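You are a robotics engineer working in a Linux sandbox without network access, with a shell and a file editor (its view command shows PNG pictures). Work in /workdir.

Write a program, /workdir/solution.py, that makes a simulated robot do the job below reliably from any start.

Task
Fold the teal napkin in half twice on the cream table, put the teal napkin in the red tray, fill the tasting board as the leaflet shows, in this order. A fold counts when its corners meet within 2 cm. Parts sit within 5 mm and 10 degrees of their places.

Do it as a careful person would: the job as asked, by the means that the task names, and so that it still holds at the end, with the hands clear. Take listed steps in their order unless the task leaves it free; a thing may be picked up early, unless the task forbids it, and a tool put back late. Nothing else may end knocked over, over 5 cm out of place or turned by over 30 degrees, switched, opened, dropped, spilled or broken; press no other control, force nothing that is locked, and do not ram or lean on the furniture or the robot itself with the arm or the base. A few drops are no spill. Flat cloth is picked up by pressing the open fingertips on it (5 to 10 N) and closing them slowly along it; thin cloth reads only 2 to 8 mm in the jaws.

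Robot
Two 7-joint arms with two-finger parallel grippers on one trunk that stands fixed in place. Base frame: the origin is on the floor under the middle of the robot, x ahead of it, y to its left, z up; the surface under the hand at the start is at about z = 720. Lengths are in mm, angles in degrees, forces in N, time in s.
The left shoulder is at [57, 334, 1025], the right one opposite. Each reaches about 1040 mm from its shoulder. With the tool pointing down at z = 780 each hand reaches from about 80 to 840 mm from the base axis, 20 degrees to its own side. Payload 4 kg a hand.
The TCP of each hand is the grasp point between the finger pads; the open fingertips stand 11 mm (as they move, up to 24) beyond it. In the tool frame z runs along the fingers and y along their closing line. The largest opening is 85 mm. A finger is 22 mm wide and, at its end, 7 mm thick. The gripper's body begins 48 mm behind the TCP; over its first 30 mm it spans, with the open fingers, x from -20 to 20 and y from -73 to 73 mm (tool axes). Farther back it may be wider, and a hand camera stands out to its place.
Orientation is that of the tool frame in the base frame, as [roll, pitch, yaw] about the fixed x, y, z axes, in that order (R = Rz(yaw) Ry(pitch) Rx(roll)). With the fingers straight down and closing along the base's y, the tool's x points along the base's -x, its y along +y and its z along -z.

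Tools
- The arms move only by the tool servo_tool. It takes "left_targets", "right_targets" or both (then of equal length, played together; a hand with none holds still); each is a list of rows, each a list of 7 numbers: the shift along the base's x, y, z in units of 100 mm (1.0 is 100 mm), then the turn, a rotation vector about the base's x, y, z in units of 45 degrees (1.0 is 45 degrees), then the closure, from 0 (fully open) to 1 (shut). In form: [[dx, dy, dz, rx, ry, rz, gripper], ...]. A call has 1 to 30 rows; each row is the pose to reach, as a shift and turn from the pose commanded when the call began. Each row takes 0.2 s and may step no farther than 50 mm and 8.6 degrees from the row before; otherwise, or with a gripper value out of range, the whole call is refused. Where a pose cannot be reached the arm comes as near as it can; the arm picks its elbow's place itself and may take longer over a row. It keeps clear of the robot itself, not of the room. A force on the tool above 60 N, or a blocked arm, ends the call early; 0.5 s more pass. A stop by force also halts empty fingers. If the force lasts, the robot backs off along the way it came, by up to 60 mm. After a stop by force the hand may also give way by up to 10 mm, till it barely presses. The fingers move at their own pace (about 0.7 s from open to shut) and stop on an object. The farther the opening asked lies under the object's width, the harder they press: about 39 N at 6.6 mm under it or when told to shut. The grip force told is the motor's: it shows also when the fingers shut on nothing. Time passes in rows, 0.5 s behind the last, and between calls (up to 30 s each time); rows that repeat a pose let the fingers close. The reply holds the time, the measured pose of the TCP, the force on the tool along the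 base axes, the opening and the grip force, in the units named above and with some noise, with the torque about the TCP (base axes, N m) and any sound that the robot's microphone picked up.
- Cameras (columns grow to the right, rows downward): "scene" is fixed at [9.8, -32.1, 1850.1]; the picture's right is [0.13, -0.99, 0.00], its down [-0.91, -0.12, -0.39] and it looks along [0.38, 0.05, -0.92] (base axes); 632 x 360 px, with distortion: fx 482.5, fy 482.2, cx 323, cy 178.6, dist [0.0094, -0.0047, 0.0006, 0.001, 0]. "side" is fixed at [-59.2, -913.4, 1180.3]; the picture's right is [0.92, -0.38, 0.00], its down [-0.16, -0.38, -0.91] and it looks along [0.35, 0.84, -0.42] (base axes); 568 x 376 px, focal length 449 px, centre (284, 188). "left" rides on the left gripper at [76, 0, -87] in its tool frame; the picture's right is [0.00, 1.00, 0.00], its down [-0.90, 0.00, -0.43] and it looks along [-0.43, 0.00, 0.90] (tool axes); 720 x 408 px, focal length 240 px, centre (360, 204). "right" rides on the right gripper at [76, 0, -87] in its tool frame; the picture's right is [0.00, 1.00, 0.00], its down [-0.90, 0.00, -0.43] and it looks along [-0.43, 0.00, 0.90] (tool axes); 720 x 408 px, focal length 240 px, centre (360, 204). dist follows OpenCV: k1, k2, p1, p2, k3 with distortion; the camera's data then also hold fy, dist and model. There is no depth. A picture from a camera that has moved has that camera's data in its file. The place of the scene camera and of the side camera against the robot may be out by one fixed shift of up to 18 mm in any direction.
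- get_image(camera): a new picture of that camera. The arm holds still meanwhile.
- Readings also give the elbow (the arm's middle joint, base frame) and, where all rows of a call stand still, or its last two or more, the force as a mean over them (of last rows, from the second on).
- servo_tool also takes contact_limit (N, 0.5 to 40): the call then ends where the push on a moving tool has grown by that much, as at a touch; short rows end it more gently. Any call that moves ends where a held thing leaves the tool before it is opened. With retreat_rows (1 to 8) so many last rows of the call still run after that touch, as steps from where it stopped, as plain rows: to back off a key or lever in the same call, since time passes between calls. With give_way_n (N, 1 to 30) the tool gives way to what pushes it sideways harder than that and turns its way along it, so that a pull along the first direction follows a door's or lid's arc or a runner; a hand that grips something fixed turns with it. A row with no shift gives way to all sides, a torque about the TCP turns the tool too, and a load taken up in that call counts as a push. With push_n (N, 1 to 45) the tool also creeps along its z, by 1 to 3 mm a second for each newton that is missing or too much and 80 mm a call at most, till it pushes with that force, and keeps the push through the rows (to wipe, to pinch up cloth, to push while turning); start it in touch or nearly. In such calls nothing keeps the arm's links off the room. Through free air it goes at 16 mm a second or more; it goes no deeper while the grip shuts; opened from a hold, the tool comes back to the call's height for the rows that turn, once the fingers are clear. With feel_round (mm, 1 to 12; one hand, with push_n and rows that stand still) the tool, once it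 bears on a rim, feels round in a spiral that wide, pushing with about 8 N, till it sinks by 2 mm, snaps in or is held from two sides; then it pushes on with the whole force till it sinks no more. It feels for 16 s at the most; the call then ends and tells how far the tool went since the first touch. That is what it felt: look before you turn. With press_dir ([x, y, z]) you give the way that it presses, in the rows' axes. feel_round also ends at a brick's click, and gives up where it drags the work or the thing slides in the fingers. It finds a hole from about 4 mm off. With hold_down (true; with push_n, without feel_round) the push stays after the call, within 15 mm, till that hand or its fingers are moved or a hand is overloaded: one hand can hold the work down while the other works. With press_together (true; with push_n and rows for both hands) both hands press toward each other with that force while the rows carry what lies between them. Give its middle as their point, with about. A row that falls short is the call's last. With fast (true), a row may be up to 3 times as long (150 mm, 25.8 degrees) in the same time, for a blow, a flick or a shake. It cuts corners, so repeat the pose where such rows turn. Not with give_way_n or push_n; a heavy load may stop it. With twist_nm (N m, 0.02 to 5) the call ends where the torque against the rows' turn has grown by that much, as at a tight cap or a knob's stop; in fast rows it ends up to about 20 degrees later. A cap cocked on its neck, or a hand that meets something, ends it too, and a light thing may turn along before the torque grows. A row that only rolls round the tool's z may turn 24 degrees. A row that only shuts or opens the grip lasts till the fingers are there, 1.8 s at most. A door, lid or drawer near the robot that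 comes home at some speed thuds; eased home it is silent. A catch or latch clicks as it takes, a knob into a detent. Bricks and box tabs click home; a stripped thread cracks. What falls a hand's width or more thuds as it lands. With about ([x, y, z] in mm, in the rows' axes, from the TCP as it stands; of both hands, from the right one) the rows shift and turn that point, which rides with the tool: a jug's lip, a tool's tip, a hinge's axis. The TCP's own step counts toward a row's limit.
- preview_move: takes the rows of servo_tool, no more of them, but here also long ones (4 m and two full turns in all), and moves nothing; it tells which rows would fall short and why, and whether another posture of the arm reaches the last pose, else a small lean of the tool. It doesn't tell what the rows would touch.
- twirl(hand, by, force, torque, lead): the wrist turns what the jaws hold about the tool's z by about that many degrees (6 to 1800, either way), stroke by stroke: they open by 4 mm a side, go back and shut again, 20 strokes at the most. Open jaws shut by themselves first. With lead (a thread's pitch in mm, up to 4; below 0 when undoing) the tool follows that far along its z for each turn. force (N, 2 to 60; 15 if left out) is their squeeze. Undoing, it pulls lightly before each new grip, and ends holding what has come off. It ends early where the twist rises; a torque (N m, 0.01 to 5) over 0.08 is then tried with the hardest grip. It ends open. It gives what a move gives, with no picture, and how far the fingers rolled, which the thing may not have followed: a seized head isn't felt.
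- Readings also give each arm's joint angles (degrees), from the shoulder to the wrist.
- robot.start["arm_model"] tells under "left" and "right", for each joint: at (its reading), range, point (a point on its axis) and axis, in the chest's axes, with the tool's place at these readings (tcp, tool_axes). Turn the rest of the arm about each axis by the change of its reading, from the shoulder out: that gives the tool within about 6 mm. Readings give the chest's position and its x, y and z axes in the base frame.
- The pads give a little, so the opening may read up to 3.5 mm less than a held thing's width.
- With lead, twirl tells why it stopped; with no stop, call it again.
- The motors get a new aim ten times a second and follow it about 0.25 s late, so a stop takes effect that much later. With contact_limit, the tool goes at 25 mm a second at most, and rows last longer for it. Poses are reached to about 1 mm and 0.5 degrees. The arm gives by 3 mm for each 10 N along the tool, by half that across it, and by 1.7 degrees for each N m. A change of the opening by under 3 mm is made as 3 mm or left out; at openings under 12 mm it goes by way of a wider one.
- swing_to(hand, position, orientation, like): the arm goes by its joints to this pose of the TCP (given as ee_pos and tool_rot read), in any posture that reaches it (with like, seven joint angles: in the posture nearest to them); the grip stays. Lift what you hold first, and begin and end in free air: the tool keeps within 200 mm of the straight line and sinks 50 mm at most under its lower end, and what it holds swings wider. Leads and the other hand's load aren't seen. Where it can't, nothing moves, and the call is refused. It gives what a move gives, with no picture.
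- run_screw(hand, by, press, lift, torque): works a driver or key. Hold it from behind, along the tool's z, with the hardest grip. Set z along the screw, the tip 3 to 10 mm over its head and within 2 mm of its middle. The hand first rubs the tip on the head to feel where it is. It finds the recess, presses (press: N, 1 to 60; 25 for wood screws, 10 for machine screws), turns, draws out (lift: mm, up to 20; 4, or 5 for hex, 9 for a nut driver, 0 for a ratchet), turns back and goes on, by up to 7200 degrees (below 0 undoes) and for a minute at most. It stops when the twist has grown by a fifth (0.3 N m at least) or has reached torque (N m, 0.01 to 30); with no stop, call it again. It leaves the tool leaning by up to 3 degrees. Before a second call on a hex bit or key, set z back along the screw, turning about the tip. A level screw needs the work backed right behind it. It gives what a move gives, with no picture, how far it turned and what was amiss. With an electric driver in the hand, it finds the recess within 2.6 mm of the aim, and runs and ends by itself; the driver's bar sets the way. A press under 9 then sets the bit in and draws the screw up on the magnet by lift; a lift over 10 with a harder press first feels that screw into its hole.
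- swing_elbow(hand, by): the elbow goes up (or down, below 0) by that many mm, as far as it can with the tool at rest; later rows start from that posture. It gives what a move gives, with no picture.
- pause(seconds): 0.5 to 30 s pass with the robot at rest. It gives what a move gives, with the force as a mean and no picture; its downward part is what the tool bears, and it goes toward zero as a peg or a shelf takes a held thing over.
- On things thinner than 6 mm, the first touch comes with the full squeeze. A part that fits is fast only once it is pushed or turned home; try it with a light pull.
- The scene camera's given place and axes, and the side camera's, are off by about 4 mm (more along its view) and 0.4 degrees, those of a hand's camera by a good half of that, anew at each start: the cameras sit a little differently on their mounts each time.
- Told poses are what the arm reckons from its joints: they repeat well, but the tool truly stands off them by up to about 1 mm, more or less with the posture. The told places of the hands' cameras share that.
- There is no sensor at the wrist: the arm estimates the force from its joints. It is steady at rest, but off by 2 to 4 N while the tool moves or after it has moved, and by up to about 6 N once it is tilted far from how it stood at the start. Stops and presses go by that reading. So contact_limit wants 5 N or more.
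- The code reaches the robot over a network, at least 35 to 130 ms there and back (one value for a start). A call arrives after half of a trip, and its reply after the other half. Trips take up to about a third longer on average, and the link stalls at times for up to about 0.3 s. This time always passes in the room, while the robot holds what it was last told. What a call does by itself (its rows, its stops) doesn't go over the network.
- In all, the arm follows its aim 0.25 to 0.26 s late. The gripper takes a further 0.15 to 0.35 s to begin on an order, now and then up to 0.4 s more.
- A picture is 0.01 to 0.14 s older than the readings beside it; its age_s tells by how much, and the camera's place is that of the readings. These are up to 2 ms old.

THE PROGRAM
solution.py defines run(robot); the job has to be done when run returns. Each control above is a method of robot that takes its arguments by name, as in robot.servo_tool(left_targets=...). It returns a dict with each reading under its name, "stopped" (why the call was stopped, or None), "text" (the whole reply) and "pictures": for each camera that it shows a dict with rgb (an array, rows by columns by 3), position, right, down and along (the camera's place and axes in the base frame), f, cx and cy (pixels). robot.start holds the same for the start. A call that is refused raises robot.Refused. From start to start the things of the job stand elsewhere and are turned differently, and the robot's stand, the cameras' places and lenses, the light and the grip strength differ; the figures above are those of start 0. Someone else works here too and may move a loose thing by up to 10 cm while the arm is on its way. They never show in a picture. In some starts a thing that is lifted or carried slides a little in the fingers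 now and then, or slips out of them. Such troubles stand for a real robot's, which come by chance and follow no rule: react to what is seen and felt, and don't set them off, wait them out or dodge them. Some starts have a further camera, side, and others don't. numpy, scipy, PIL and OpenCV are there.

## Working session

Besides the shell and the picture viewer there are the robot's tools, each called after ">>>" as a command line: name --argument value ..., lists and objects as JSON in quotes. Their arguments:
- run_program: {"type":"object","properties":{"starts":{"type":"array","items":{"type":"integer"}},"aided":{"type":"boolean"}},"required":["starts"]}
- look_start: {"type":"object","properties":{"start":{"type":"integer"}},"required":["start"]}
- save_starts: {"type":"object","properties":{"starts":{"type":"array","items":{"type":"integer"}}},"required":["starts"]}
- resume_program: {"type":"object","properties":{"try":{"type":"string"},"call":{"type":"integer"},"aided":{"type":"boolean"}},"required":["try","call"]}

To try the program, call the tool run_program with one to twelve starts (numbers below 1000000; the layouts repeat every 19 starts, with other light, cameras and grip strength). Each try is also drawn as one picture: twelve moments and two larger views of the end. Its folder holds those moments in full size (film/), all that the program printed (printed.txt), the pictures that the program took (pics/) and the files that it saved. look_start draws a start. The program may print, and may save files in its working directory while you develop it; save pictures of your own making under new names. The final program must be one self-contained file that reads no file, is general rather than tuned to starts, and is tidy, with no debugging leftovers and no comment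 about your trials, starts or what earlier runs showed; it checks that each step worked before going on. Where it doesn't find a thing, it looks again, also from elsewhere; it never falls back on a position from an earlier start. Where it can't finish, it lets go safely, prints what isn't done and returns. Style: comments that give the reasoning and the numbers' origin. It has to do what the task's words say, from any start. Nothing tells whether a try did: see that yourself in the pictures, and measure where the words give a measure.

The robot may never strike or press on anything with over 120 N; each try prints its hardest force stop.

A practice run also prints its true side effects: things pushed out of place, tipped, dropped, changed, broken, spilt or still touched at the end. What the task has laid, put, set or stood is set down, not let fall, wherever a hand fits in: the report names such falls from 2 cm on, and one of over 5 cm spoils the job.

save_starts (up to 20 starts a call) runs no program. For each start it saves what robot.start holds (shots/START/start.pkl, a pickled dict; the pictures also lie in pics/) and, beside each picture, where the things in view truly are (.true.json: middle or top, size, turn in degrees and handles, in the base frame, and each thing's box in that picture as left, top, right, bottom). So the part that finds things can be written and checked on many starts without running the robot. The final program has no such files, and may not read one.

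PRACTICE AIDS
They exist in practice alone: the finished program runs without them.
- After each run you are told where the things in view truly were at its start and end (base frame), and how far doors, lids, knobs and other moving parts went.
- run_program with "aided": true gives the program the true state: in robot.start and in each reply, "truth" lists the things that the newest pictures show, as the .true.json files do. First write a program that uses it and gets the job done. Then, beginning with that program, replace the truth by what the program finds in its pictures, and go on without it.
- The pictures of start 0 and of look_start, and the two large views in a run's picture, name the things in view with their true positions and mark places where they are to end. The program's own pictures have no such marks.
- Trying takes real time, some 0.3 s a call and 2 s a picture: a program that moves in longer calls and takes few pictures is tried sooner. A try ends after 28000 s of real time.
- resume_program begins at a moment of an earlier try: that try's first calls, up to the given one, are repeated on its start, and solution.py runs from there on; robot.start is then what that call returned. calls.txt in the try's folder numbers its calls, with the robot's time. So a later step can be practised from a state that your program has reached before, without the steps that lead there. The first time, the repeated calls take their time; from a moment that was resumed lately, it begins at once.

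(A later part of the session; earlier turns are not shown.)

```bash
cd /workdir && cat src/g_parts.py
```

```text
# ----------------------------------------------------------- tasting board

class Parts:
    """Moves the tasters and pegs with the left hand."""

    TASTER_GRIP = 43.0   # TCP above a taster's foot: the pads then hold its rim and stay clear of the board

    def __init__(self, job, scout):
        self.job, self.arms, self.room, self.scout = job, job.arms, job.room, scout
        self.origin = None  # the pose in which the held part was taken
        self.taken = None   # a pose in which it is upright
        self.foot = None    # its lower end, in the tool's axes
        self.left_at = None   # where a part last left the fingers
        self.slot = None    # the rack's slot of a peg that has been taken, until that peg is in the board
        self.seated = {}    # what is in the board, with its place in the board's axes

    # ---- handling

    def foot_place(self):
        pose = self.arms.pose("left")
        return pose.p + pose.axes @ self.foot

    def with_foot_at(self, point, turn):
        pose = self.taken.turned(turn)
        return pose.but(p=point - pose.axes @ self.foot)

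    def roomiest(self, poses, without):
        """Of some poses, the nearest one that has room enough."""
        def merit(pose):
            # A leaning hand is best off with the arm half stretched.
            turn, strain = abs(pose.yaw - self.arms.yaw["left"]), abs(norm(self.arms.extension("left", pose)) - 520)
            cost = 0.02 * turn + (0.05 + 0.0005 * strain) * norm(pose.lean) + norm(self.arms.overreach("left", pose))
            return min(self.room.hand_gap(pose, without), 12) - cost - max(self.arms.wrist_bend("left", pose) - 108, 0)
        return max(poses, key=merit)

    def yaws(self, place):
        return self.arms.middle_yaw("left", place) + np.arange(-140, 141, 10)

    def unload(self):
        if self.job.loads.pop("left", None):
            self.left_at = self.foot_place()[:2]

    def holds(self):
        """Empty jaws either reach their opening without force, or are shut."""
        if self.arms.squeeze("left") < 1.2 or self.arms.width("left") < 1.5:
            self.unload()
        return "left" in self.job.loads

    def carry(self, goal, without=()):
        self.job.travel("left", goal, without)
        if not self.holds():
            raise Setback("the part slipped from the fingers")

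    def grasp(self, pose, foot, width, opening, radius, lying=False):
        """Goes down round a part, shuts the jaws to `opening`, and lifts the part clear of its hole.

        `radius` is the room that the part needs. Round one that is lying, the fingertips go down until they touch.
        """
        self.job.go({"left": pose.shifted(32 * UP)}, step=30)
        if lying:
            self.arms.move({"left": pose}, step=4, contact_limit=9)
            pose = self.arms.pose("left")
        else:
            self.job.go({"left": pose}, step=5, contact_limit=10)
        for further in (0, 0.9, 1.8):   # a wafer stays dented where it has been held before
            self.job.go({"left": pose.but(opening=max(opening - further, 0))}, rest=3)
            if self.arms.squeeze("left") > 2.2:
                break
        self.origin = self.taken = self.arms.pose("left")
        self.foot = self.taken.axes.T @ (foot - self.taken.p) * [1, 0, 1]   # the jaws have centred it
        dbg.part('gripped', self)  #D
        if self.arms.width("left") < width + 3:
            slack = 18 * (width < 20)   # a peg may slide down in the fingers by about that much
            self.job.loads["left"] = (norm(self.foot) - 0.8 * radius + slack, radius)
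        if not self.holds():
            raise Setback("the fingers missed the part")
        self.job.go({"left": self.taken.shifted(28 * UP)}, step=10)

    def release(self, opening, away=UP):
        """Lets go, draws back, and gives the picture from there."""
        now = self.arms.pose("left").but(opening=opening)
        self.unload()
        self.arms.move({"left": now}, rest=3)
        self.arms.move({"left": [now.shifted(15 * away), now.shifted(55 * away)]}, step=16)
        dbg.part('released')  #D
        return self.arms.picture("left")

    def lower(self, mouth, turn, depth, force=7):
        """Lowers the part at a place until it bears or is that deep; gives how far below the place its foot has come."""
        above = self.with_foot_at(mouth + 6 * UP, turn)
        # The part may have slid down in the fingers, so the way to just above the place is felt too.
        if not self.arms.move({"left": above}, step=3.5, contact_limit=7):
            self.job.go({"left": above})   # a second go takes out what the first fell short by
            dbg.part('above', self, mouth)  #D
            self.arms.move({"left": above.shifted(-(depth + 6) * UP)}, step=2.5, contact_limit=force)
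        dbg.part('lowered', self, mouth)  #D
        if not self.holds():
            raise Setback("the part slipped from the fingers")
        return mouth[2] - self.foot_place()[2]

    def feel_in(self, mouth):
        """Feels round for the hole that the part has missed; gives the same as `lower`."""
        self.arms.play({"left": [self.arms.pose("left")] * 3}, push_n=8, press_dir=[0, 0, -1], feel_round=4)
        dbg.part('felt', self, mouth); dbg.log(self.arms.reply['text'][:200])  #D
        return mouth[2] - self.foot_place()[2]

    def bare_places(self, without=()):
        """Places on the table round the board, and how far each is from the nearest thing or edge."""
        places = self.room.things["board"].place(lattice(np.arange(-90, 270, 10), np.arange(-200, 210, 10), [0])[:, :2])
        return places, np.minimum(self.room.gap(places, without), -self.room.table.distance(places))

    # ---- board

    def board_place(self, local, height=BOARD_TOP):
        return at(self.room.things["board"].place(local), TABLE + height)

    def find_board(self):
        """Finds the board anew; what is in it has moved with it."""
        self.scout.search("board")
        board = self.room.things["board"]
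        view = self.job.view("left", board.centre, 250 + self.job.loads.get("left", (0,))[0] / 2, 180)
        seen = [(local, place[:2]) for local, place in self.scout.holes(view) if local not in self.seated.values()]
        if seen:
            board.centre = board.centre + np.median([place - board.place(local) for local, place in seen], axis=0)
        for name, local in self.seated.items():
            self.room.things[name].centre = board.place(local)
        dbg.found('board', board, len(seen))  #D

    # ---- tasters

    def taster_foot(self, name):
        """Finds the taster that the hand hovers over by the hole in its top."""
        view = self.arms.picture("left")
        box = self.scout.confirm(name, view)
        top = view.hole(at(box.centre, TABLE + box.height), PEGS["wafer"].bore, 8)
        if top is None:
            raise Setback(f"the {name} taster's top is not to be seen")
        box.centre = top[:2]
        return top - TASTER_TOP * UP

    def take_taster(self, name):
        def grip(foot, yaw):
            return self.job.leaning("left", foot + self.TASTER_GRIP * UP, 0, yaw, 70.0, level=True)

        if self.holds():
            return
        box, self.left_at = self.room.things[name], None
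        foot = at(box.centre, TABLE + box.height - TASTER_TOP)
        pose = self.roomiest([grip(foot, yaw) for yaw in self.yaws(foot)], [name])
        self.job.travel("left", pose.shifted(85 * UP))
        foot = self.taster_foot(name)
        dbg.aim(name + ' taster', foot)  #D
        self.grasp(grip(foot, pose.yaw), foot, 49.5, 45.0, 28)

    def over(self, name, foot, height):
        """Carries the held taster to above a place, turned so that the jaws have room to open; gives that turn."""
        poses = [self.with_foot_at(foot, yaw - self.taken.yaw).but(opening=62.0) for yaw in self.yaws(foot)]
        turn = self.roomiest(poses, [name]).yaw - self.taken.yaw
        self.carry(self.with_foot_at(foot + height * UP, turn), [name])
        return turn

    def stand(self, name, area=None):
        """Stands the held taster on the nearest free place, well away from an area if one is given."""
        places, free = self.bare_places([name])
        merit = np.minimum(free, 62) - 0.01 * np.linalg.norm(places - self.foot_place()[:2], axis=1)
        foot = at(places[np.argmax(merit + (np.minimum(area.distance(places) - 130, 0) if area else 0))], TABLE)
        self.lower(foot, self.over(name, foot, 25), 12)
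        box = self.room.things[name]
        box.centre, box.height = foot[:2], TASTER_TOP
        self.release(64.0)

    def set_upright(self, name):
        """If a taster has tipped, takes it by its rim, the hand leaning by half as much, and stands it on the table."""
        box = self.room.things[name]
        place, self.left_at = box.centre if self.left_at is None else self.left_at, None
        rim, axis, rating = tipped_taster(self.scout.views_round(place, 270), name, place, 110)
        box.centre, tilt = rim[:2] if rating > 0.55 else place, np.degrees(np.arccos(axis[2]))
        dbg.tipped(name, rim, axis, rating)  #D
        if rating < 0.55 or tilt < 15:
            return

        def merit(pose):
            return min(self.room.hand_gap(pose, [name, "board"]), 10) + min(self.leeway(pose), 0) - 0.1 * abs(norm(pose.lean) - tilt / 2)

        # Beyond 58 degrees the gripper's body would come too near to the table.
        poses = [Pose(rim, self.arms.allowed_yaw("left", rim, bearing(axis) + half), -lean * unit(axis[:2]), 68.0)
                 for half in (0, 180) for lean in np.linspace(max(tilt - 58, 0), min(tilt, 58), 7)]
        pose = max((pose.shifted((TASTER_RIM - self.TASTER_GRIP) * pose.axes[:, 2]) for pose in poses), key=merit)
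        self.job.travel("left", pose.shifted(70 * UP), [name])
        self.grasp(pose, rim - TASTER_RIM * axis, 49.5, 45.0, 45, lying=True)
        self.taken = self.aligned(axis, UP)
        self.job.lift("left")
        self.stand(name)

    def clear_away(self, area):
        """Moves the tasters that are near an area of the table to free places on the left."""
        def set_aside(name):
            self.take_taster(name)
            self.stand(name, area)

        for name in sorted(FLAVOURS, key=lambda name: -self.room.things[name].centre[1]):
            if area.distance(self.room.things[name].centre) < 78:
                self.job.park("right")
                self.job.retry(lambda: set_aside(name), lambda: self.recover(name))

    def seat_taster(self, name):
        self.take_taster(name)
        mouth = self.board_place(WELLS[name])
        turn = self.over(name, mouth - 10 * UP, 30)
        # The taster hides its well, but the board's edges show whether that is still in its place.
        board = self.room.things["board"]
        rating = rate([self.arms.picture("left")], model("board"), board.centre[None], board.yaw)[0]
        dbg.log('  board there %.2f' % rating)  #D
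        if rating < 0.2:
            raise Setback("the board was not where it had been")
        depth = self.lower(mouth, turn, WELL_DEPTH + 10)
        if depth < 6:
            depth = self.feel_in(mouth)
        if depth < 6:
            self.job.lift("left")
            self.stand(name)
            raise Setback(f"the {name} taster would not go into its well")
        box = self.room.things[name]
        box.centre, box.height = mouth[:2], BOARD_TOP - WELL_DEPTH + TASTER_TOP
        top = self.release(62.0).hole(at(mouth, TABLE + box.height), PEGS["wafer"].bore)
        dbg.log('  top', None if top is None else (top - mouth).round(1))  #D
        if top is None:
            raise Setback(f"the {name} taster does not sit in its well")
        self.seated[name] = WELLS[name]

    # ---- pegs

    def take_peg(self, kind):
        """Takes the peg of that kind that is nearest to the hand's camera, with the jaws on its flat faces."""
        if self.holds():
            return
        if self.slot is not None:
            return self.retrieve(kind)
        peg, slot = PEGS[kind], min((y for y, other in self.room.slots.items() if other == kind), default=None)
        if slot is None:
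            raise GiveUp(f"no {kind} is left in the rack")

        def grip():
            rack = self.room.things["rack"]
            foot = at(rack.place((0, slot)), TABLE + RACK_FLOOR)
            return self.job.leaning("left", foot + (peg.length - 4) * UP, 0, rack.yaw + 90, 28.0, level=True), foot

        self.job.travel("left", self.job.in_reach("left", grip()[0].shifted(110 * UP)))
        self.scout.confirm("rack", self.arms.picture("left"))
        dbg.aim(kind, grip()[1])  #D
        try:
            self.grasp(*grip(), peg.thickness, peg.squeeze_to, 15)
        finally:
            if "left" in self.job.loads:
                self.slot = slot
                del self.room.slots[slot]

    def find_foot(self, kind, mouth, turn):
        """Holds the peg over bare table near a place, and measures where its end is, at the height taken for it."""
        places, free = self.bare_places()
        background = places[np.argmax(np.minimum(free, 45) - 0.02 * np.linalg.norm(places - mouth[:2] - [100, 0], axis=1))]
        pose = self.with_foot_at(at(background, max(mouth[2] + 35, TABLE + 80)), turn)
        foot = pose.p + pose.axes @ self.foot
        sight = foot - pose.p - pose.axes @ HAND_CAMERA
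        self.carry(pose.shifted(at(sight[:2] * (foot[2] - TABLE) / sight[2], 0)))
        foot = self.arms.picture("left").peg_end(self.foot_place(), PEGS[kind].end)
        if foot is None:
            raise Setback(f"the {kind}'s end is not to be seen")
        dbg.part('foot %s w %.1f' % ((foot - self.foot_place())[:2].round(1), dbg.band), self)  #D
        pose = self.arms.pose("left")
        self.foot = pose.axes.T @ (foot - pose.p)

    def insert(self, kind, name, local, height):
        """Takes a peg and sets it into the hole at that place of the board and that height."""
        peg, board, mouth = PEGS[kind], self.room.things["board"], self.board_place(local, height)
        self.take_peg(kind)
        turn = board.yaw + 90 - self.taken.yaw
        for attempt in range(3):
            self.find_foot(kind, mouth, turn)
            self.carry(self.with_foot_at(mouth + 35 * UP, turn))
            found = self.arms.picture("left").hole(mouth, peg.bore)
            dbg.log('  hole', None if found is None else (found - mouth).round(1), round(dbg.contrast, 2))  #D
            if found is None:
                raise Setback(f"the hole for the {kind} is not to be seen")
            # A wafer would break if it were driven home, so it is let go just short of the bottom.
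            depth = self.lower(found, turn, peg.depth - 3, 5) if kind == "wafer" else self.lower(found, turn, peg.depth + 10)
            if depth < 6 and attempt:
                depth = self.feel_in(found)
            if depth >= 6:
                break
            # A touch beside the hole tells the peg's true length below the fingers. A wafer that stops so high has made one.
            if kind != "wafer":
                beside = found + at(11 * heading(board.yaw), 0)
                self.carry(self.with_foot_at(beside + 35 * UP, turn))
                depth = self.lower(beside, turn, 5)
            self.foot = self.foot + self.arms.pose("left").axes.T @ (min(depth, 0) * UP)
        else:
            raise Setback(f"the {kind} would not go into its hole")
        view, foot = self.release(24.0), height - peg.depth
        # A peg may lean in its hole, which moves its upper part by some millimetres.
        leans = found[:2] + lattice(range(-8, 9, 2), range(-8, 9, 4), [0])[:, :2]
        rating = rate([view], [(kind, peg_points(kind, (0, 0), foot))], leans, board.yaw).max()
        dbg.log('  stands %.2f' % rating)  #D
        if rating < 0.3:
            raise Setback(f"the {kind} does not stand in its hole")
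        self.room.things[name], self.seated[name] = peg_box(kind, found, board.yaw, foot), local

    # ---- dropped pegs

    def retrieve(self, kind):
        """Gets a dropped peg back into the hand, held as if it came from the rack.

        One that is lying has to be turned by 90 degrees: it is taken with the hand leaning 45 degrees towards its foot,
        and stood in the rack with the hand leaning as far the other way. That needs room, so it may be laid out first.
        """
        def slant(axis):
            return self.slant_grip(kind, stray.middle - length / 2 * axis, axis)

        def ease(axis):
            return min(self.room.hand_gap(slant(axis)) - 8, self.leeway(slant(axis)))

        length = PEGS[kind].length
        placed = [(name.split()[0], self.room.things[name]) for name in self.seated if name not in FLAVOURS]
        try:
            for _ in range(5):
                stray = self.scout.stray(kind, self.left_at, placed)
                if stray.axis[2] > 0.7:
                    # The fit puts a standing peg some 3 mm too high, and does not tell a slight lean well.
                    return self.take_by_head(kind, stray.point(-3), stray.axis if stray.axis[2] < 0.98 else UP, bearing(stray.across))
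                if kind == "wafer":   # its two ends are alike
                    stray.axis = max(stray.axis, -stray.axis, key=ease)
                if max(stray.point(0)[2], stray.point(length)[2]) < TABLE + 15 and ease(stray.axis) > 0:
                    foot, across = self.stand_in_rack(stray, slant(stray.axis))
                    return self.take_by_head(kind, foot, UP, across)
                self.lay_out(stray)
            raise Setback(f"the dropped {kind} could not be stood up")
        except Setback:
            self.put_back()
            raise

    def aligned(self, axis, target):
        """The pose in which the peg that was taken lying along `axis` lies along `target` instead."""
        return Pose.of(self.origin.p, rotation(axis, target) @ self.origin.axes, self.origin.yaw, self.origin.opening)

    def take_by_head(self, kind, foot, axis, across):
        """Takes a peg that stands along `axis`, with the width of its head along the bearing `across`."""
        peg = PEGS[kind]
        head, lean = foot + (peg.length - 4) * axis, -unit(axis[:2]) * np.degrees(np.arccos(axis[2]))
        yaws = [yaw for yaw in self.yaws(head) if peg.width == peg.thickness or abs(wrap(yaw - across, 180)) < 22]
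        poses = [self.job.leaning("left", head, 0, yaw, 34.0, level=True) for yaw in yaws]
        pose = self.roomiest([pose.but(lean=pose.lean + lean) for pose in poses], ["rack"])
        self.job.travel("left", pose.shifted(60 * UP))
        dbg.aim(kind, foot + peg.length / 2 * axis)  #D
        self.grasp(pose, foot, peg.thickness, peg.squeeze_to, 15)
        self.taken = self.aligned(axis, UP)

    def stem_grip(self, kind, point, yaw, lean):
        """The pose with the fingertips round a point of the stem, or on the table; it leans about the closing line."""
        opening = PEGS[kind].stem + 18
        tips = at(point, max(point[2] - 7, TABLE - 1.5) + 11 * np.sin(np.radians(abs(lean))))
        pose = Pose(tips, self.arms.allowed_yaw("left", point, yaw), lean * heading(yaw), opening)
        return pose.shifted(-tip_reach(opening) * pose.axes[:, 2])

    def slant_grip(self, kind, foot, axis):
        return self.stem_grip(kind, at(foot + 37 * axis, TABLE), bearing(axis), -45)

    def leeway(self, pose):
        """The degrees that are left to the last joint; far below 0 if a pose, or one above it, is out of reach."""
        reached = all(self.arms.reaches("left", pose.shifted(rise * UP)) for rise in (0, 60))
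        return 150 - abs(pose.yaw - self.arms.middle_yaw("left", pose.p)) - 200 * (not reached)

    def take_by_stem(self, stray, pose, foot):
        peg = PEGS[stray.kind]
        self.job.travel("left", pose.shifted(70 * UP), ["rack"])
        dbg.aim(stray.kind, stray.middle)  #D
        # The jaws may overshoot, and some 20 N can crack a wafer, so its stem gets a millimetre more room.
        self.grasp(pose, foot, peg.stem, peg.squeeze_to + (stray.kind == "wafer"), 60, lying=True)

    def lay_out(self, stray):
        """Lays a peg on open table, turned so that the leaning hand gets at it."""
        def merit(pose):
            gripping = pose.shifted(6 * UP)   # it need only just reach round the stem
            room = min(self.room.hand_gap(gripping, ["rack", "board"]), 10) + 2 * min(self.room.hand_gap(gripping, ["rack"]), 0)
            return room - 0.15 * norm(pose.lean) - 0.03 * norm(pose.p - stray.middle) + min(self.leeway(pose), 0)

        def laid(place, angle):
            foot = at(place - 40 * heading(angle), TABLE + 8)
            return foot, self.arms.allowed_yaw("left", place, self.taken.yaw + angle - bearing(level)) - self.taken.yaw

        def ease(place, angle):
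            foot, turn = laid(place, angle)
            poses = self.with_foot_at(foot, turn), self.slant_grip(stray.kind, foot, at(heading(angle), 0))
            return min(min(self.room.hand_gap(pose), self.leeway(pose), 45) - 0.05 * abs(norm(self.arms.extension("left", pose)) - 500)
                       for pose in poses)

        pose = max((self.stem_grip(stray.kind, stray.point(length), bearing(stray.axis) + half + skew, lean)
                    for length in (10, 22, 34, 46) for half in (0, 180) for skew in (0, -12, 12) for lean in range(-36, 37, 12)), key=merit)
        dbg.log('  lay_out merit %.1f' % merit(pose), pose.lean.round())  #D
        self.take_by_stem(stray, pose, stray.point(0))
        # The jaws have turned it square to their closing line.
        level = heading(self.origin.yaw) * np.sign(heading(self.origin.yaw) @ stray.axis[:2])
        self.taken = self.aligned(at(level * norm(stray.axis[:2]), stray.axis[2]), at(level, 0))
        self.job.lift("left")
        places = self.room.table.place(lattice(np.arange(-220, 180, 40), np.arange(-160, 600, 40), [0])[:, :2])
        places = places[(places[:, 0] > 320) & (places[:, 1] > -80)]   # elsewhere the leaning arm would meet the robot
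        free = np.minimum(self.room.gap(places), -self.room.table.distance(places))
        places = places[free >= min(70, np.percentile(free, 90))]
        place, angle = max(((place, angle) for place in places for angle in range(0, 360, 30)), key=lambda choice: ease(*choice))
        dbg.log('  lay_out ease %.1f' % ease(place, angle), place, angle); dbg.ang = angle  #D
        foot, turn = laid(place, angle)
        self.carry(self.with_foot_at(foot + 25 * UP, turn))
        self.lower(foot, turn, 12, 5)
        self.release(30.0)
        self.left_at = place

    def stand_in_rack(self, stray, pose):
        """Stands a lying peg in its old slot; gives its foot and the bearing of its head's width there."""
        peg = PEGS[stray.kind]
        view = self.job.view("left", self.room.things["rack"].place((0, self.slot)), 230, 90)
        rack = self.scout.confirm("rack", view)
        mouth = view.hole(at(rack.place((0, self.slot)), TABLE + RACK_TOP), peg.bore)
        dbg.log('  slot', mouth)  #D
        if mouth is None:
            raise Setback("the rack's hole is not to be seen")
        self.take_by_stem(stray, pose, at(stray.point(0), TABLE + peg.stem / 2))
        self.taken = self.aligned(at(heading(self.origin.yaw), 0), UP)
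        # The hand comes in slantwise from the rack's front, where its camera passes the other pegs.
        turns = [yaw - self.taken.yaw for yaw in self.yaws(mouth) if abs(wrap(yaw - rack.yaw)) < 62]
        turn = self.roomiest([self.with_foot_at(mouth - 16 * UP, turn) for turn in turns], ["rack"]).yaw - self.taken.yaw
        self.job.lift("left")
        self.carry(self.with_foot_at(mouth + 40 * UP, turn))
        # Only the corners of the pads hold it, so it would turn in them if it were rubbed about; it taps instead.
        for offset in rings([(0, 0)], [0], 0, 1).tolist() + rings([(0, 0)], [2.0, 3.8], 0, 6).tolist():
            if self.lower(mouth + offset, turn, 17, 5) > 9:
                self.release(24.0, -self.arms.pose("left").axes[:, 2])
                return at(mouth, TABLE + RACK_FLOOR), self.arms.yaw["left"] + 90
        self.job.lift("left")
        raise Setback(f"the {stray.kind} would not go into the rack")

    # ---- all

    def recover(self, source):
        """Gets the hand clear, and finds the part's source again if it was lost."""
        holding = self.holds()
        dbg.part('LOST' if not holding else 'recover')  #D
        self.job.lift("left")
        if "left" in self.job.stuck:
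            self.job.park("left")
            self.job.straighten("left")
        if not holding:
            if source in FLAVOURS:
                self.set_upright(source)
            self.scout.search(source)

    def put_back(self):
        """Sets a part that could not be placed down where it was taken."""
        if self.holds():
            self.job.lift("left")
            self.carry(self.origin.shifted(45 * UP))
            self.arms.move({"left": self.origin}, step=3, contact_limit=6)
            self.release(self.arms.width("left") + 15)
        elif self.arms.pose("left").p[2] < TABLE + 90:
            self.job.lift("left")

    def fill(self):
        """Goes through the leaflet's steps in their order; gives what was left undone."""
        def into_board(local, kind):
            name = f"{kind} in hole {list(HOLES).index(local) + 1}"
            return name, "rack", partial(self.insert, kind, name, local, BOARD_TOP)

        def wafer(flavour):
            if flavour not in self.seated:
                raise GiveUp("its taster is not in the board")
            self.insert("wafer", "wafer in " + flavour, WELLS[flavour], self.room.things[flavour].height)

        def recover(source):
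            self.recover(source)
            self.find_board()

        pegs, undone = [into_board(local, kind) for local, kind in HOLES.items()], []
        steps = pegs[:1] + [(name + " taster", name, partial(self.seat_taster, name)) for name in FLAVOURS]
        steps += [("wafer in " + name, "rack", partial(wafer, name)) for name in FLAVOURS] + pegs[1:]
        self.job.park("right")
        for name, source, action in steps:
            self.slot = None
            dbg.log('STEP', name, self.arms.reply['clock']); dbg.limit(dbg.cap2)  #D
            try:
                self.job.retry(action, partial(recover, source), 4)
            except GiveUp as why:
                undone.append(f"{name}: {why}")
                dbg.log('GIVEUP', undone[-1])  #D
                self.put_back()
        return undone
```

```bash
cd /workdir && cat src/f_napkin.py src/h_run.py
```

```text
class Napkin(Cloth):
    """Spreads the napkin, folds it twice and lays it in the tray."""

    def __init__(self, job, tray, centre):
        super().__init__(job, centre)
        self.tray = tray
        self.spine = None   # once it is folded twice: the direction from its middle to the last fold
        self.spot = None    # the square of free table on which it is to lie flat
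        self.tail = None    # a corner that is known to be a true one
        self.stacked = False   # whether other corners lie under that one
        self.tried = []     # places in the heap that were no good to start from
        self.handled = 0    # how often it has been trailed

    def choose_spot(self):
        """Chooses the square nearest to the robot's middle that leaves room for the hands beside the board and rack.

        The tray and the tasters can be moved out of its way; it gives way to the tasters where that costs little.
        """
        x, rim = max(self.room.near_edge + SIDE / 2 + 20, 450.0), np.linspace(-1, 1, 15) * SIDE / 2

        def leftmost(without, room):
            for y in np.arange(-20.0, -400, -5):
                hem = np.stack([x + rim, np.full(len(rim), y + SIDE / 2)], 1)
                if all(self.room.gap(hem - [0, inside], without).min() > room for inside in (0, 70, 140)):
                    break
            return y

        y, generous = leftmost(FLAVOURS + ("tray",), 55), leftmost(("tray",), 55)
        self.spot = Box((x, generous if generous > max(y - 70, -190) else y), 0, (SIDE, SIDE), 0)
        dbg.log('spot', self.spot.centre)  #D

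    def work_area(self):
        """The spot and the strip between it and the table's near edge."""
        strip = self.spot.centre[0] - SIDE / 2 - self.room.near_edge
        return Box(self.spot.centre - [strip / 2, 0], 0, (SIDE + strip, SIDE), 0)

    # ---- spreading

    def look_left(self, over, height=340.0):
        return Outline(self.job.view("left", over, height, 180), self.room)

    def fan_out(self):
        """Trails the napkin from the right hand, so that the corner farthest from it lies free at the tail."""
        spot, length = self.spot, np.sqrt(2) * SIDE - 15 - self.grip["right"][0]
        tail = np.array([445.0, spot.centre[1] + 75])   # no farther out, or the left hand could not reach it
        end = self.held_at("right", at(tail - [0, length + 10], TABLE + 55), 90)
        self.trail({"right": end}, -spot.axes[1], self.over_table(length, length, 55))
        outline = self.look_left(tail - [0, 80])
        dbg.cloth('fan', outline, self.tips("right"))  #D
        return outline

    def take_hem(self, tail):
        """Pinches a hem of the tail's corner; gives the span of cloth between the hands, and that hem's skew to it."""
        # The far hem is the better one: the larger flap then comes to lie on top.
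        k = max((0, 1), key=lambda k: min(tail.lengths[k], 100) + 15 * np.sign(tail.legs[k][0] - tail.legs[1 - k][0]))
        inward = perp(tail.legs[k]) * np.sign(perp(tail.legs[k]) @ tail.inward)
        along = np.clip(tail.lengths[k] - 25, 50, 110)
        pose = self.pinch_pose("left", tail.p + along * tail.legs[k] + HEM_DEPTH * inward, bearing(inward))
        self.job.travel("left", pose.shifted(60 * UP))
        self.pinch_at("left", pose, bearing(inward))
        # What the fingers cover and gather does not count.
        inset = self.grip["right"][0] / np.sqrt(2)
        span = np.hypot(SIDE - along - PINCH_OPENING / 2 - inset, SIDE - HEM_DEPTH - 11 - inset) - 8
        dbg.log('  hem', k, np.round(tail.lengths), 'span', round(span))  #D
        return span, 30 * np.sign(perp(self.tips("right")[:2] - pose.p[:2]) @ inward)

    def tent(self, tail):
        """Trails the napkin from the right hand's corner and from the tail; it falls into two flaps, each with a corner.

        Held by a hem of the tail, the flaps are unequal, and the larger one's corner stands out as a single layer.
        But a sharp tail is folded along its diagonal, with its two hems on each other, and is held by its tip.
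        """
        if 65 < tail.angle < 115 and max(tail.lengths) > 75:
            (span, skew), flap = self.take_hem(tail), 0.78 * SIDE
        else:
            self.take_corner("left", tail, HEAP_CORNER)
            span = min(norm(self.tips("left") - self.tips("right")) + 12, np.sqrt(2) * SIDE - self.grip["left"][0] - self.grip["right"][0])
            skew, flap = 0, 0.73 * SIDE
            dbg.log('  tip span', round(span))  #D
        left = np.array([self.room.near_edge + 330, self.spot.centre[1] + 115 + 25 * (not skew)])
        right = left - [0, span]
        self.trail({"left": self.held_at("left", at(left, self.floor(left) + 12), -90 + skew),
                    "right": self.held_at("right", at(right, self.floor(right) + 12), 90 + 7 * bool(skew))},
                   heading(0), self.over_edge(flap, left[0], 18))
        self.let_go({"left": 15 * heading(0)})
        outline = self.look_left(left - [110, 0.4 * span])
        dbg.cloth('tent', outline, self.tips("right"))  #D
        return outline

    def open_out(self, corner):
        """Starts from one corner, lays a neighbour of it open, and trails the napkin flat by two corners."""
        single, self.stacked = self.stacked, False
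        self.take_corner("right", corner, HEAP_CORNER, single=single)
        outline, held = self.fan_out(), self.tips("right")
        tail = max(outline.corners, key=lambda c: norm(c.p - held[:2]), default=None)
        if tail is None:
            raise Setback("the napkin did not trail out")
        self.tail = tail   # whatever the hand holds, what hung lowest is a corner
        if norm(at(tail.p, TABLE) - held) < 1.1 * SIDE:
            self.stacked = True
            raise Setback("the first grip was not on one corner alone")
        outline, held = self.tent(tail), self.tips("right")
        tail = self.tail = max(outline.corners, key=lambda c: norm(c.p - held[:2]), default=tail)
        found = [c for c in outline.corners if 0.68 * SIDE < norm(at(c.p, TABLE) - held) < 1.05 * SIDE
                 and abs(c.angle - 88) < 24 and c.misses(held) < 28 and min(c.lengths) > 20]
        if not found:
            raise Setback("no second corner shows")
        corner = min(found, key=lambda c: abs(c.angle - 90) + c.misses(held) - 0.3 * min(*c.lengths, 50))
        sign = np.sign(perp(corner.p - held[:2]) @ corner.inward)
        # A tail that lies clean belongs to a large flap underneath, whose face is not the one that the hand holds.
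        if self.hem_faults(tail, corner) < 25 and min(tail.lengths) > 45:
            self.let_go({"right": 20 * heading(-90)})
            self.lay_flat(tail, corner, sign)
        else:
            away = self.arms.pose("right").but(lean=30 * heading(90))   # takes that forearm out of the left hand's way
            self.carry({"right": self.job.in_reach("right", away.but(p=held - TIP * away.axes[:, 2]))})
            self.take_corner("left", corner, FREE_CORNER, 90 - bearing(corner.p - held[:2]), single=True)
            self.lay_flat(None, None, sign)

    def lay_flat(self, left, right, sign):
        """Takes the two ends of a hem and trails the napkin onto the spot: away from the robot if sign is 1."""
        ends = {}
        if left:
            turn = wrap(90 - bearing(left.p - right.p))
            self.job.travel("left", self.job.camera_over("left", left.p + [0, 60], 300, 180))
            self.take_corner("right", right, turn=turn)
            self.take_corner("left", left, turn=turn)
        self.tail = None
        dbg.log('  flat', bool(left), sign)  #D
        for hand, side in zip(HANDS, (1, -1)):
            # Each ridge shortens the hem between the hands by about a sixth of the opening that gathered it.
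            (depth, opening), outward = self.grip[hand], np.array([sign, side])
            end = self.spot.place(outward * (SIDE / 2 - depth / np.sqrt(2) - np.array([0, opening / 6])))
            ends[hand] = self.held_at(hand, at(end, TABLE + 10), bearing(-outward))
        length = SIDE - 22
        course = self.over_edge(length, end[0], 10) if sign > 0 else self.over_table(length, length, 10)
        self.trail(ends, sign * self.spot.axes[0], course)
        dbg.truth('trailed', 'scene')  #D
        for hand, pose in ends.items():
            self.iron(hand, pose.shifted(-8 * UP))

    @staticmethod
    def hem_faults(a, b):
        """How far, in degrees and millimetres, two corners are from being the ends of one open hem."""
        length = norm(a.p - b.p)
        return abs(a.angle - 90) + abs(b.angle - 90) + a.misses(b.p) + b.misses(a.p) + a.blunt + b.blunt + max(abs(length - SIDE + 5) - 10, 0)

    def neighbours(self, outline):
        """The two corners that are most surely the ends of one hem, as `lay_flat` takes them; or None."""
        pairs = []
        for a in outline.corners:
            for b in outline.corners:
                way = a.p - b.p
                if way[1] > -60 and self.hem_faults(a, b) < 60:
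                    short = sum(max(60 - length, 0) for length in a.lengths + b.lengths)
                    sign = np.sign(perp(way) @ (outline.centre - a.p))
                    # A hem that is tucked under comes free at the tail, but not at a side, where it makes the tail narrow.
                    tail = outline.points[sign * (outline.points - a.p) @ perp(unit(way)) > 0.75 * SIDE]
                    tucked = np.clip(SIDE - 12 - np.ptp(tail @ unit(way)), 0, 18) if len(tail) > 100 else 0
                    cost = self.hem_faults(a, b) + 0.3 * short + 0.2 * abs(wrap(bearing(way) - 90)) - 15 * sign + 2.5 * tucked
                    pairs.append((cost, a, b, sign))
        return min(pairs, key=lambda pair: pair[0])[1:] if pairs and outline.area > 0.55 * SIDE ** 2 else None

    def first_corner(self, outline):
        """A true corner is sharp, has straight legs and stands far out of the heap."""
        usual = 75 if outline.area < 0.3 * SIDE ** 2 else 88   # in a heap the corners are arched and look sharper

        def merit(c):
            again = any(norm(c.p - place) < 25 for place in self.tried)
            return min(*c.lengths, 40) + norm(c.p - outline.centre) - abs(c.angle - usual) - 2 * c.blunt + 0.4 * c.p[1] - 200 * again

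        corner = max(outline.corners, key=merit, default=None)
        if corner is None:
            corner = Corner(outline.points[np.argmax(outline.points[:, 1])], (heading(-45), heading(-135)), (0, 0))
        self.tried.append(corner.p)
        return corner

    def spread(self, slack=0):
        """Works until the napkin lies flat, but for `slack` mm in a hem; gives its corners."""
        smoothed = 0
        while self.arms.reply["clock"] < PATIENCE:
            outline = self.look()
            corners = outline.square()
            dbg.limit()  #D
            try:
                if self.tray.keep_clear(self.work_area(), outline):
                    continue
                # A hem that one pull has left short is tucked under, which only trailing undoes.
                hopeful = corners and smoothed < 3 and (not smoothed or shortest_hem(corners) > SIDE - 27)
                if hopeful and self.smooth(corners, smoothed):
                    smoothed += 1
                    continue
                # The more it has been handled, the more creases there are that nothing will take out.
                flaw = min(6 + self.handled, 12)
                if corners and max(c.blunt for c in corners) < flaw and shortest_hem(corners) > SIDE - 13 - max(flaw, slack):
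                    return corners
                pair, smoothed, self.handled = self.neighbours(outline), 0, self.handled + 1
                tail, self.tail = self.tail and outline.corner_like(self.tail, 50), None
                if pair:
                    self.lay_flat(*pair)
                else:
                    self.open_out(tail or self.first_corner(outline))
            except Setback as why:
                dbg.log('SETBACK', why)  #D
                self.job.report(why)
                self.put_down(self.spot.place((0, 0) if self.holds("left") else (140, -130)))   # the tail is to stay uncovered
        raise GiveUp("the napkin would not lie flat")

    def smooth(self, corners, again):
        """Flattens creased and curled corners and stretches the shorter diagonal; tells whether there was need.

        Wrinkles along one diagonal shorten the other, and no folds can bring the corners of a rhombus together.
        """
        faulty = [(hand, c) for hand, c in zip(("right", "right", "left", "left"), corners) if c.angle < 80 or c.blunt > 4.5 + again]
        for hand, corner in faulty:
            dbg.log('  smooth', hand, round(corner.angle), round(corner.blunt, 1))  #D
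            if corner.blunt > 7.5 and again != 1:
                self.iron_corner(hand, corner, False)
            elif corner.blunt > 4.5:
                self.uncurl(hand, corner)
            else:
                self.iron_corner(hand, corner, True)
        shorter, longer = sorted([[("right", corners[0].p), ("left", corners[2].p)], [("left", corners[3].p), ("right", corners[1].p)]],
                                 key=lambda pair: norm(pair[0][1] - pair[1][1]))
        (holder, near), (puller, far) = shorter
        way, short = unit(far - near), max(norm(longer[0][1] - longer[1][1]), np.sqrt(2) * SIDE - 8) - norm(far - near)
        short = max(short, SIDE - 12 - shortest_hem(corners))   # the same pull opens a pleat in a hem
        rhombus = short > 9 + 4 * again
        if rhombus:
            for hand, place in ((holder, near + 45 * way), (puller, far - 45 * way)):
                pose = self.pinch_pose(hand, place, bearing(way), 30.0)
                self.job.travel(hand, pose.shifted(30 * UP))
                now = self.touch(hand, pose)
                if hand == holder:
                    self.press({hand: [now] * 2}, hold_down=True)
            pull = at((short + 12) * way, 0)
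            self.press({puller: [now.shifted(pull * part) for part in (0, 0.25, 0.5, 0.75, 1, 1, 1)]})
            dbg.truth('pulled', 'scene')  #D
            self.press({puller: [now.shifted(pull * part) for part in (0.8, 0.6, 0.5)]})
            self.arms.move({hand: self.arms.pose(hand).shifted(40 * UP) for hand in HANDS}, step=20)
        return rhombus or bool(faulty)

    # ---- folding

    def fold(self, stretch, end):
        """Lifts the fold's line so that both halves hang alike, and draws them over the table's near edge up to x = end.

        Stretched between the hands, the halves cannot hang askew; drawn over the edge, neither lags behind the other.
        """
        arms, edge = self.arms, self.room.near_edge
        dbg.truth('pinched', 'right')  #D
        taken, left, right = {hand: arms.pose(hand) for hand in HANDS}, self.tips("left"), self.tips("right")
        middle, half, turn = (left + right) / 2, (norm((left - right)[:2]) + stretch) / 2, 90 - bearing(left - right)
< truncated lines 256-277 >
..., 0, 0)], step=20)
        dbg.log('  lifted', dbg.ws())  #D
        through([station(middle[0], length + 45, 0, 0), station(edge + 70, length + 45), station(dip + 15, length + 45)], step=20, rest=3)
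        dbg.truth('hang', 'right'); dbg.log('  ', dbg.ws())  #D
        through([station(dip + x, length + z) for x, z in ((15, 8), (-25, 6), (-25, -12), (0, -20))], step=10)
        through([station(dip, 20)], step=16, rest=2)
        dbg.truth('dipped', 'right')  #D
        through([station(edge + 30, 20), station(edge + 110, 18), station(edge + 190, 14), station(end, 14)], step=14)
        dbg.truth('dragged', 'right')  #D
        self.lay_over(dict.fromkeys(HANDS, heading(0)))
        arms.move({hand: arms.pose(hand).shifted([-28, 90 * side, 60]).but(lean=(0, 0)) for hand, side in zip(HANDS, (1, -1))}, step=25)
        self.centre = np.array([end - SIDE / 4, middle[1]])

    def pitched(self, hand, like, tips, way, pitch):
        """The pose `like` with its fingertips at `tips`, pointing back against `way` by `pitch` or as reach allows."""
        for pitch in sorted(range(-21, 46, 3), key=lambda other: abs(other - pitch)):
            pose = like.but(lean=(like.lean @ perp(way)) * perp(way) - pitch * way)
            pose.p = tips - TIP * pose.axes[:, 2]
            if self.arms.reaches(hand, pose):
                break
        return pose

    def lay_over(self, ways):
        """Lets go of a fold and rises slantwise along the way that it was drawn, so that its ridge falls forwards."""
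        # Jaws that stayed weak hold a wad, which swells and needs more room to come free.
        now = {hand: self.arms.pose(hand).but(opening=20.0 if self.arms.squeeze(hand) > 9 else 36.0) for hand in ways}
        self.arms.move(now, rest=2)
        self.withdraw({hand: [now[hand].shifted(at(15 * way, 40)), now[hand].shifted(at(18 * way, 80))] for hand, way in ways.items()}, 16)

    def score(self, corners):
        """Marks the second fold's line in the near and far hems, so that both layers will rise there and nowhere else.

        The far hem will lie face down, so it needs a furrow: that is what two ridges side by side leave between them.
        """
        near, far = (corners[0].p + corners[3].p) / 2, (corners[1].p + corners[2].p) / 2
        way = unit(far - near)
        # What is left of the first ridge draws the hem's middle towards it by 5 mm.
        for place in [far - HEM_DEPTH * way + aside * perp(way) for aside in (17, -13)] + [near + HEM_DEPTH * way]:
            pose = self.pinch_pose("right", place, bearing(way))
            self.job.travel("right", pose.shifted(30 * UP))
            self.job.go({"right": [pose.shifted(9 * UP), pose.shifted(3 * UP)]})
            self.gather(["right"])
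            dbg.truth('scored', 'right')  #D
            self.flatten({"right": PINCH_OPENING + 9})
            dbg.truth('ironed')  #D

    def first_fold(self, corners):
        right, left = (corners[0].p + corners[1].p) / 2, (corners[2].p + corners[3].p) / 2
        across, grips = unit(left - right), {}
        for hand, hem, side in (("right", right, -1), ("left", left, 1)):
            grips[hand] = self.pinch_pose(hand, hem - side * HEM_DEPTH * across, bearing(across), FOLD_OPENING)
            self.job.travel(hand, grips[hand].shifted(50 * UP))
        self.pinch_layers(grips, 1)
        self.fold(8, self.spot.centre[0] + SIDE / 4)

    def oblong(self, height=400.0, yaw=-90.0):
        """The rectangle round the folded napkin, its first axis the longer."""
        outline = self.look(height, yaw, TABLE + 4)
        box = outline.rectangle()
        if box.size[0] < box.size[1]:
            box = Box(box.centre, box.yaw + 90, box.size[::-1], 0)
        return box, outline

    def dab(self, places, yaw, opening):
        """Presses the cloth flat at some places, with the fingertips coming down to 1 mm above the table."""
        yaw = self.arms.allowed_yaw("right", np.mean(places, axis=0), yaw, 180)
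        poses = [self.job.leaning("right", at(place, TABLE + 1), tip_reach(opening), yaw, opening, level=True) for place in places]
        self.job.travel("right", poses[0].shifted(35 * UP))
        for pose in poses:
            self.job.go({"right": [pose.shifted(35 * UP), pose.shifted(8 * UP), pose, pose, pose, pose.shifted(35 * UP)]})

    def slide(self, box, centre, turn):
        """Presses the wide-open fingertips on the folded napkin, which then slides and turns with them as a whole."""
        yaw = self.arms.allowed_yaw("right", box.centre, box.yaw + 90, 180, -140 - turn / 2)
        pose = Pose(at(box.centre, TABLE + tip_reach(FULL_OPEN) + 3), yaw)
        self.job.travel("right", pose.shifted(16 * UP))
        now = self.touch("right", pose)
        self.arms.move({"right": now.but(p=at(centre, now.p[2]), yaw=now.yaw + turn)}, step=20, push_n=5, press_dir=[0, 0, -1])
        self.job.go({"right": self.arms.pose("right").shifted(60 * UP)})
        self.centre = centre

    def turn_lengthwise(self):
        box, outline = self.oblong(yaw=-180)
        out = box.axes[1] * np.sign(box.axes[1][0])
        dbg.log('  CHECK first', box.size.round(1))  #D
        if np.any(box.size > (SIDE + 14, SIDE / 2 + 12)):   # corners 20 mm apart make it 10 mm too large; the loop adds some
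            self.reject("first", outline)
        # Once the fold's loop is creased it can no longer roll; tips that have been pinched before may still be curled.
        self.dab([box.centre + (box.size[1] / 2 - 9) * out + along * SIDE * perp(out) for along in (-1 / 3, 0, 1 / 3)], box.yaw + 90, 45.0)
        tips = [outline.corner_near(box.centre - SIDE / 4 * out + side * SIDE / 2 * perp(out), 35) for side in (1, -1)]
        if any(tips):
            self.dab([tip.p + 7 * tip.inward for tip in tips if tip], box.yaw + 90, 0.0)
        dbg.truth('creased', 'scene')  #D
        # The hands can only work side by side, so the long way must lie along x; the first fold's loop goes to the left.
        self.slide(box, self.spot.centre, wrap(-box.yaw, 180) % 180)

    def second_fold(self):
        box, outline = self.oblong()
        box.yaw = wrap(box.yaw, 180)
        near, far = (getattr(outline.corner_near(p, 35), "p", p) for p in box.corners()[:2])
        way = unit(far - near)
        across, middle = perp(way), (near + far) / 2 + SIDE / 4 * perp(way)

        def grip(side, depth, lean):
            """The hands work close together, so their cameras face outwards and they lean away from each other."""
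            place = outline.edge_towards(middle, side * across) - side * depth * across
            pose = Pose(at(place, TABLE + 11 * np.sin(np.radians(lean))), bearing(way) + side * 270, -lean * side * across, FOLD_OPENING)
            return pose.but(p=pose.p - tip_reach(FOLD_OPENING) * pose.axes[:, 2])

        left, right = grip(1, 21, 21), grip(-1, 19, 6)
        for hand, pose, side in (("right", right, -1), ("left", left, 1)):
            self.job.travel(hand, pose.shifted(at(100 * side * across, 150)))
            self.job.go({hand: pose.shifted(40 * UP)})
        self.pinch_layers({"left": left, "right": right}, 2)
        self.fold(5, max(self.room.near_edge + 191, 480))
        self.spine = heading(0)
        box, outline = self.folded()
        dbg.log('  CHECK second', box.size.round(1), 'fill %.3f' % (outline.area / box.size.prod()), 'notch %.1f' % outline.notch(box))  #D
        # Layers out of line make the pile too large or ragged, or leave a notch, which the outline widens by a millimetre.
        if box.size.max() > SIDE / 2 + 11 or outline.area < 0.93 * box.size.prod() or outline.notch(box) > 21:
            self.reject("second", outline)
        self.dab([box.place([box.size[0] / 2 - 9, y]) for y in (40, -40)], box.yaw, 45.0)   # creased, the fold cannot roll

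    def reject(self, which, outline):
        """The open corners trail at the near right; the uppermost of them undoes the folds when it is lifted."""
        self.tail, self.stacked = min(outline.corners, key=lambda c: c.p.sum(), default=None), True
        self.tried.clear()
        raise Setback(f"the corners of the {which} fold do not meet")

    def fold_twice(self):
        """Begins afresh whenever a fold goes wrong, but does not undo the last one if there is no time to do it again."""
        def action():
            if self.arms.reply["clock"] > PATIENCE - UNDOING:
                raise GiveUp("the corners would not meet")
            self.spine = None
            corners = self.spread()
            dbg.log('FLAT', self.arms.reply['clock'], dbg.now())  #D
            self.score(corners)
            self.first_fold(self.spread(22))   # the scores keep some of the hems, but only where the second fold will be
            self.turn_lengthwise()
            self.second_fold()

        try:
            self.job.retry(action, lambda: self.put_down(self.spot.centre), 8)
        finally:
            self.put_down(self.spot.centre)

    # ---- tray

    def folded(self, height=330.0):
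        """The rectangle round the twice folded napkin, its first axis towards the last fold."""
        outline = self.look(height, z=TABLE + 6)
        box = outline.rectangle()
        turns = round(wrap(bearing(self.spine) - box.yaw) / 90)
        box = Box(box.centre, box.yaw + 90 * turns, box.size[::-1] if turns % 2 else box.size, 0)
        self.spine = box.axes[0]
        return box, outline

    def into_tray(self):
        """Draws the napkin over the tray's corner by its own middle, where all layers are one. It never hangs."""
        tray = self.tray.look()
        box, outline = self.folded()
        # Its last fold faces 45 degrees aside of the way. It sets out 318 mm from the tray's middle, which is both half
        # diagonals and room for the hand, and ends where its leading corner is its own half diagonal past that middle.
        aside, back, reach = 45, 318, 112

        def trouble(way):
            stage = tray.centre - back * way
            tight = max(self.room.table.distance(stage) + 110, 0) + max(125 - self.room.gap(stage, ["tray"]), 0)
            tight += norm(self.arms.overreach("right", Pose(at(stage, TABLE + 15), 0)))
            return norm(stage - box.centre) + 10 * tight + 0.3 * abs(wrap(bearing(way) - box.yaw - aside))

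        way = min((heading(tray.yaw + aside + 90 * k) for k in range(4)), key=trouble)
        stage = tray.centre - back * way
        for _ in range(3):
            turn = wrap(bearing(way) - box.yaw - aside)
            if abs(turn) < 12 and abs((stage - box.centre) @ perp(way)) < 25 and -15 < (stage - box.centre) @ way < 80:
                break
            self.slide(box, stage, turn)
            self.spine = heading(bearing(way) - aside)
            box, outline = self.folded()
            dbg.truth('staged'); dbg.log('  turn', round(turn), 'left', round(wrap(bearing(way) - box.yaw - aside)), (stage - box.centre).round())  #D
        out = heading(box.yaw + aside)
        tip = outline.edge_towards(box.centre, out)
        # One finger stands on the layers and the other on the table behind the corner, which it pushes up between the pads.
        ridge = 34.0
        place = tip + (7 - ridge) / 2 * out
        pose = self.pinch_pose("right", place, bearing(out) + 90, ridge + 7)
        pose.lean -= 2 * out
        self.job.travel("right", pose.shifted(60 * UP))
        if not self.pinch("right", pose, bearing(-out), 4, 5.0):
            raise Setback("the fingers shut on no cloth")
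        dbg.truth('spine', 'right')  #D
        # The fingertips pass 20 mm over the rim, and go on as they sink to the tray's floor, to keep the cloth taut.
        end, taken = tray.centre + (reach - ridge) * way, self.arms.pose("right").turned(wrap(bearing(way) - bearing(out)))
        high, pitch = TABLE + 38, 30
        course = [(at(place + 8 * out, high), pitch / 3), (at(end - 110 * way, high), pitch), (at(end - 30 * way, high - 8), pitch), (at(end, TABLE + 16), pitch)]
        poses = [self.pitched("right", taken, point, way, pitch) for point, pitch in course]
        self.tray.touched = True
        self.carry({"right": poses[:2]}, step=14)
        dbg.truth('half', 'right')  #D
        self.carry({"right": poses[2:]}, step=14)
        dbg.truth('drawn', 'right')  #D
        self.lay_over({"right": way})
        self.centre, self.spine = tray.centre, heading(bearing(way) - aside)
        for attempt in range(4):
            tray, (box, outline) = self.tray.look(), self.folded()
            off = tray.centre - box.centre
            if np.abs(tray.local(box.centre)).max() > 65:
                raise Setback("the napkin was left behind")
            if np.abs(tray.local(outline.points)).max() < 110 + 2 * attempt:   # the rim's outer edge is at 114
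                return
            if attempt < 3:
                # The tray is light and goes part of the way with it.
                dbg.log('  nudge', tray.local(box.centre).round(), round(wrap(tray.yaw - box.yaw, 90)))  #D
                self.tray.touched = True
                self.slide(box, tray.centre + 0.5 * bool(attempt) * off, wrap(tray.yaw - box.yaw, 90))
        raise GiveUp("the napkin lies on the tray's rim")


# --------------------------------------------------------------------- job

def run(robot):
    job = Job(Arms(robot), Room())
    scout = Scout(job)
    tray, parts, undone = Tray(job, scout), Parts(job, scout), []

    def attempt(what, action):
        try:
            action()
            job.report("finished " + what)
            dbg.log('DONE', what, job.arms.reply['clock'], dbg.now())  #D
            return True
        except (GiveUp, ValueError, IndexError) as why:   # the last two come of a picture that shows nothing usable
            undone.append(f"{what}: {why}")
            dbg.log('GIVEUP', undone[-1])  #D
            return False

    def make_room():
        napkin.centre = scout.survey().centre
        napkin.choose_spot()
        tray.clear_away(napkin.work_area(), napkin.centre)

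    def set_tasters_aside():
        try:
            parts.clear_away(napkin.spot)
        finally:
            parts.put_back()

    napkin = Napkin(job, tray, None)
    if attempt("finding the things and making room for the job", make_room):
        attempt("clearing the table", set_tasters_aside)
        attempt("folding the napkin", napkin.fold_twice)
        if napkin.spine is None:
            undone.append("putting the napkin in the tray: it is not folded")
        else:
            attempt("putting the napkin in the tray", lambda: job.retry(napkin.into_tray, lambda: job.lift("right")))
        attempt("putting the tray back", lambda: tray.put_back(napkin.centre))
        attempt("filling the board", lambda: undone.extend(parts.fill()))
        for hand in HANDS:
            attempt(f"clearing the {hand} hand", lambda: job.park(hand))
    dbg.truth('END', 'scene')  #D
    print("Not done: " + "; ".join(undone) if undone else "The job is done.")
```

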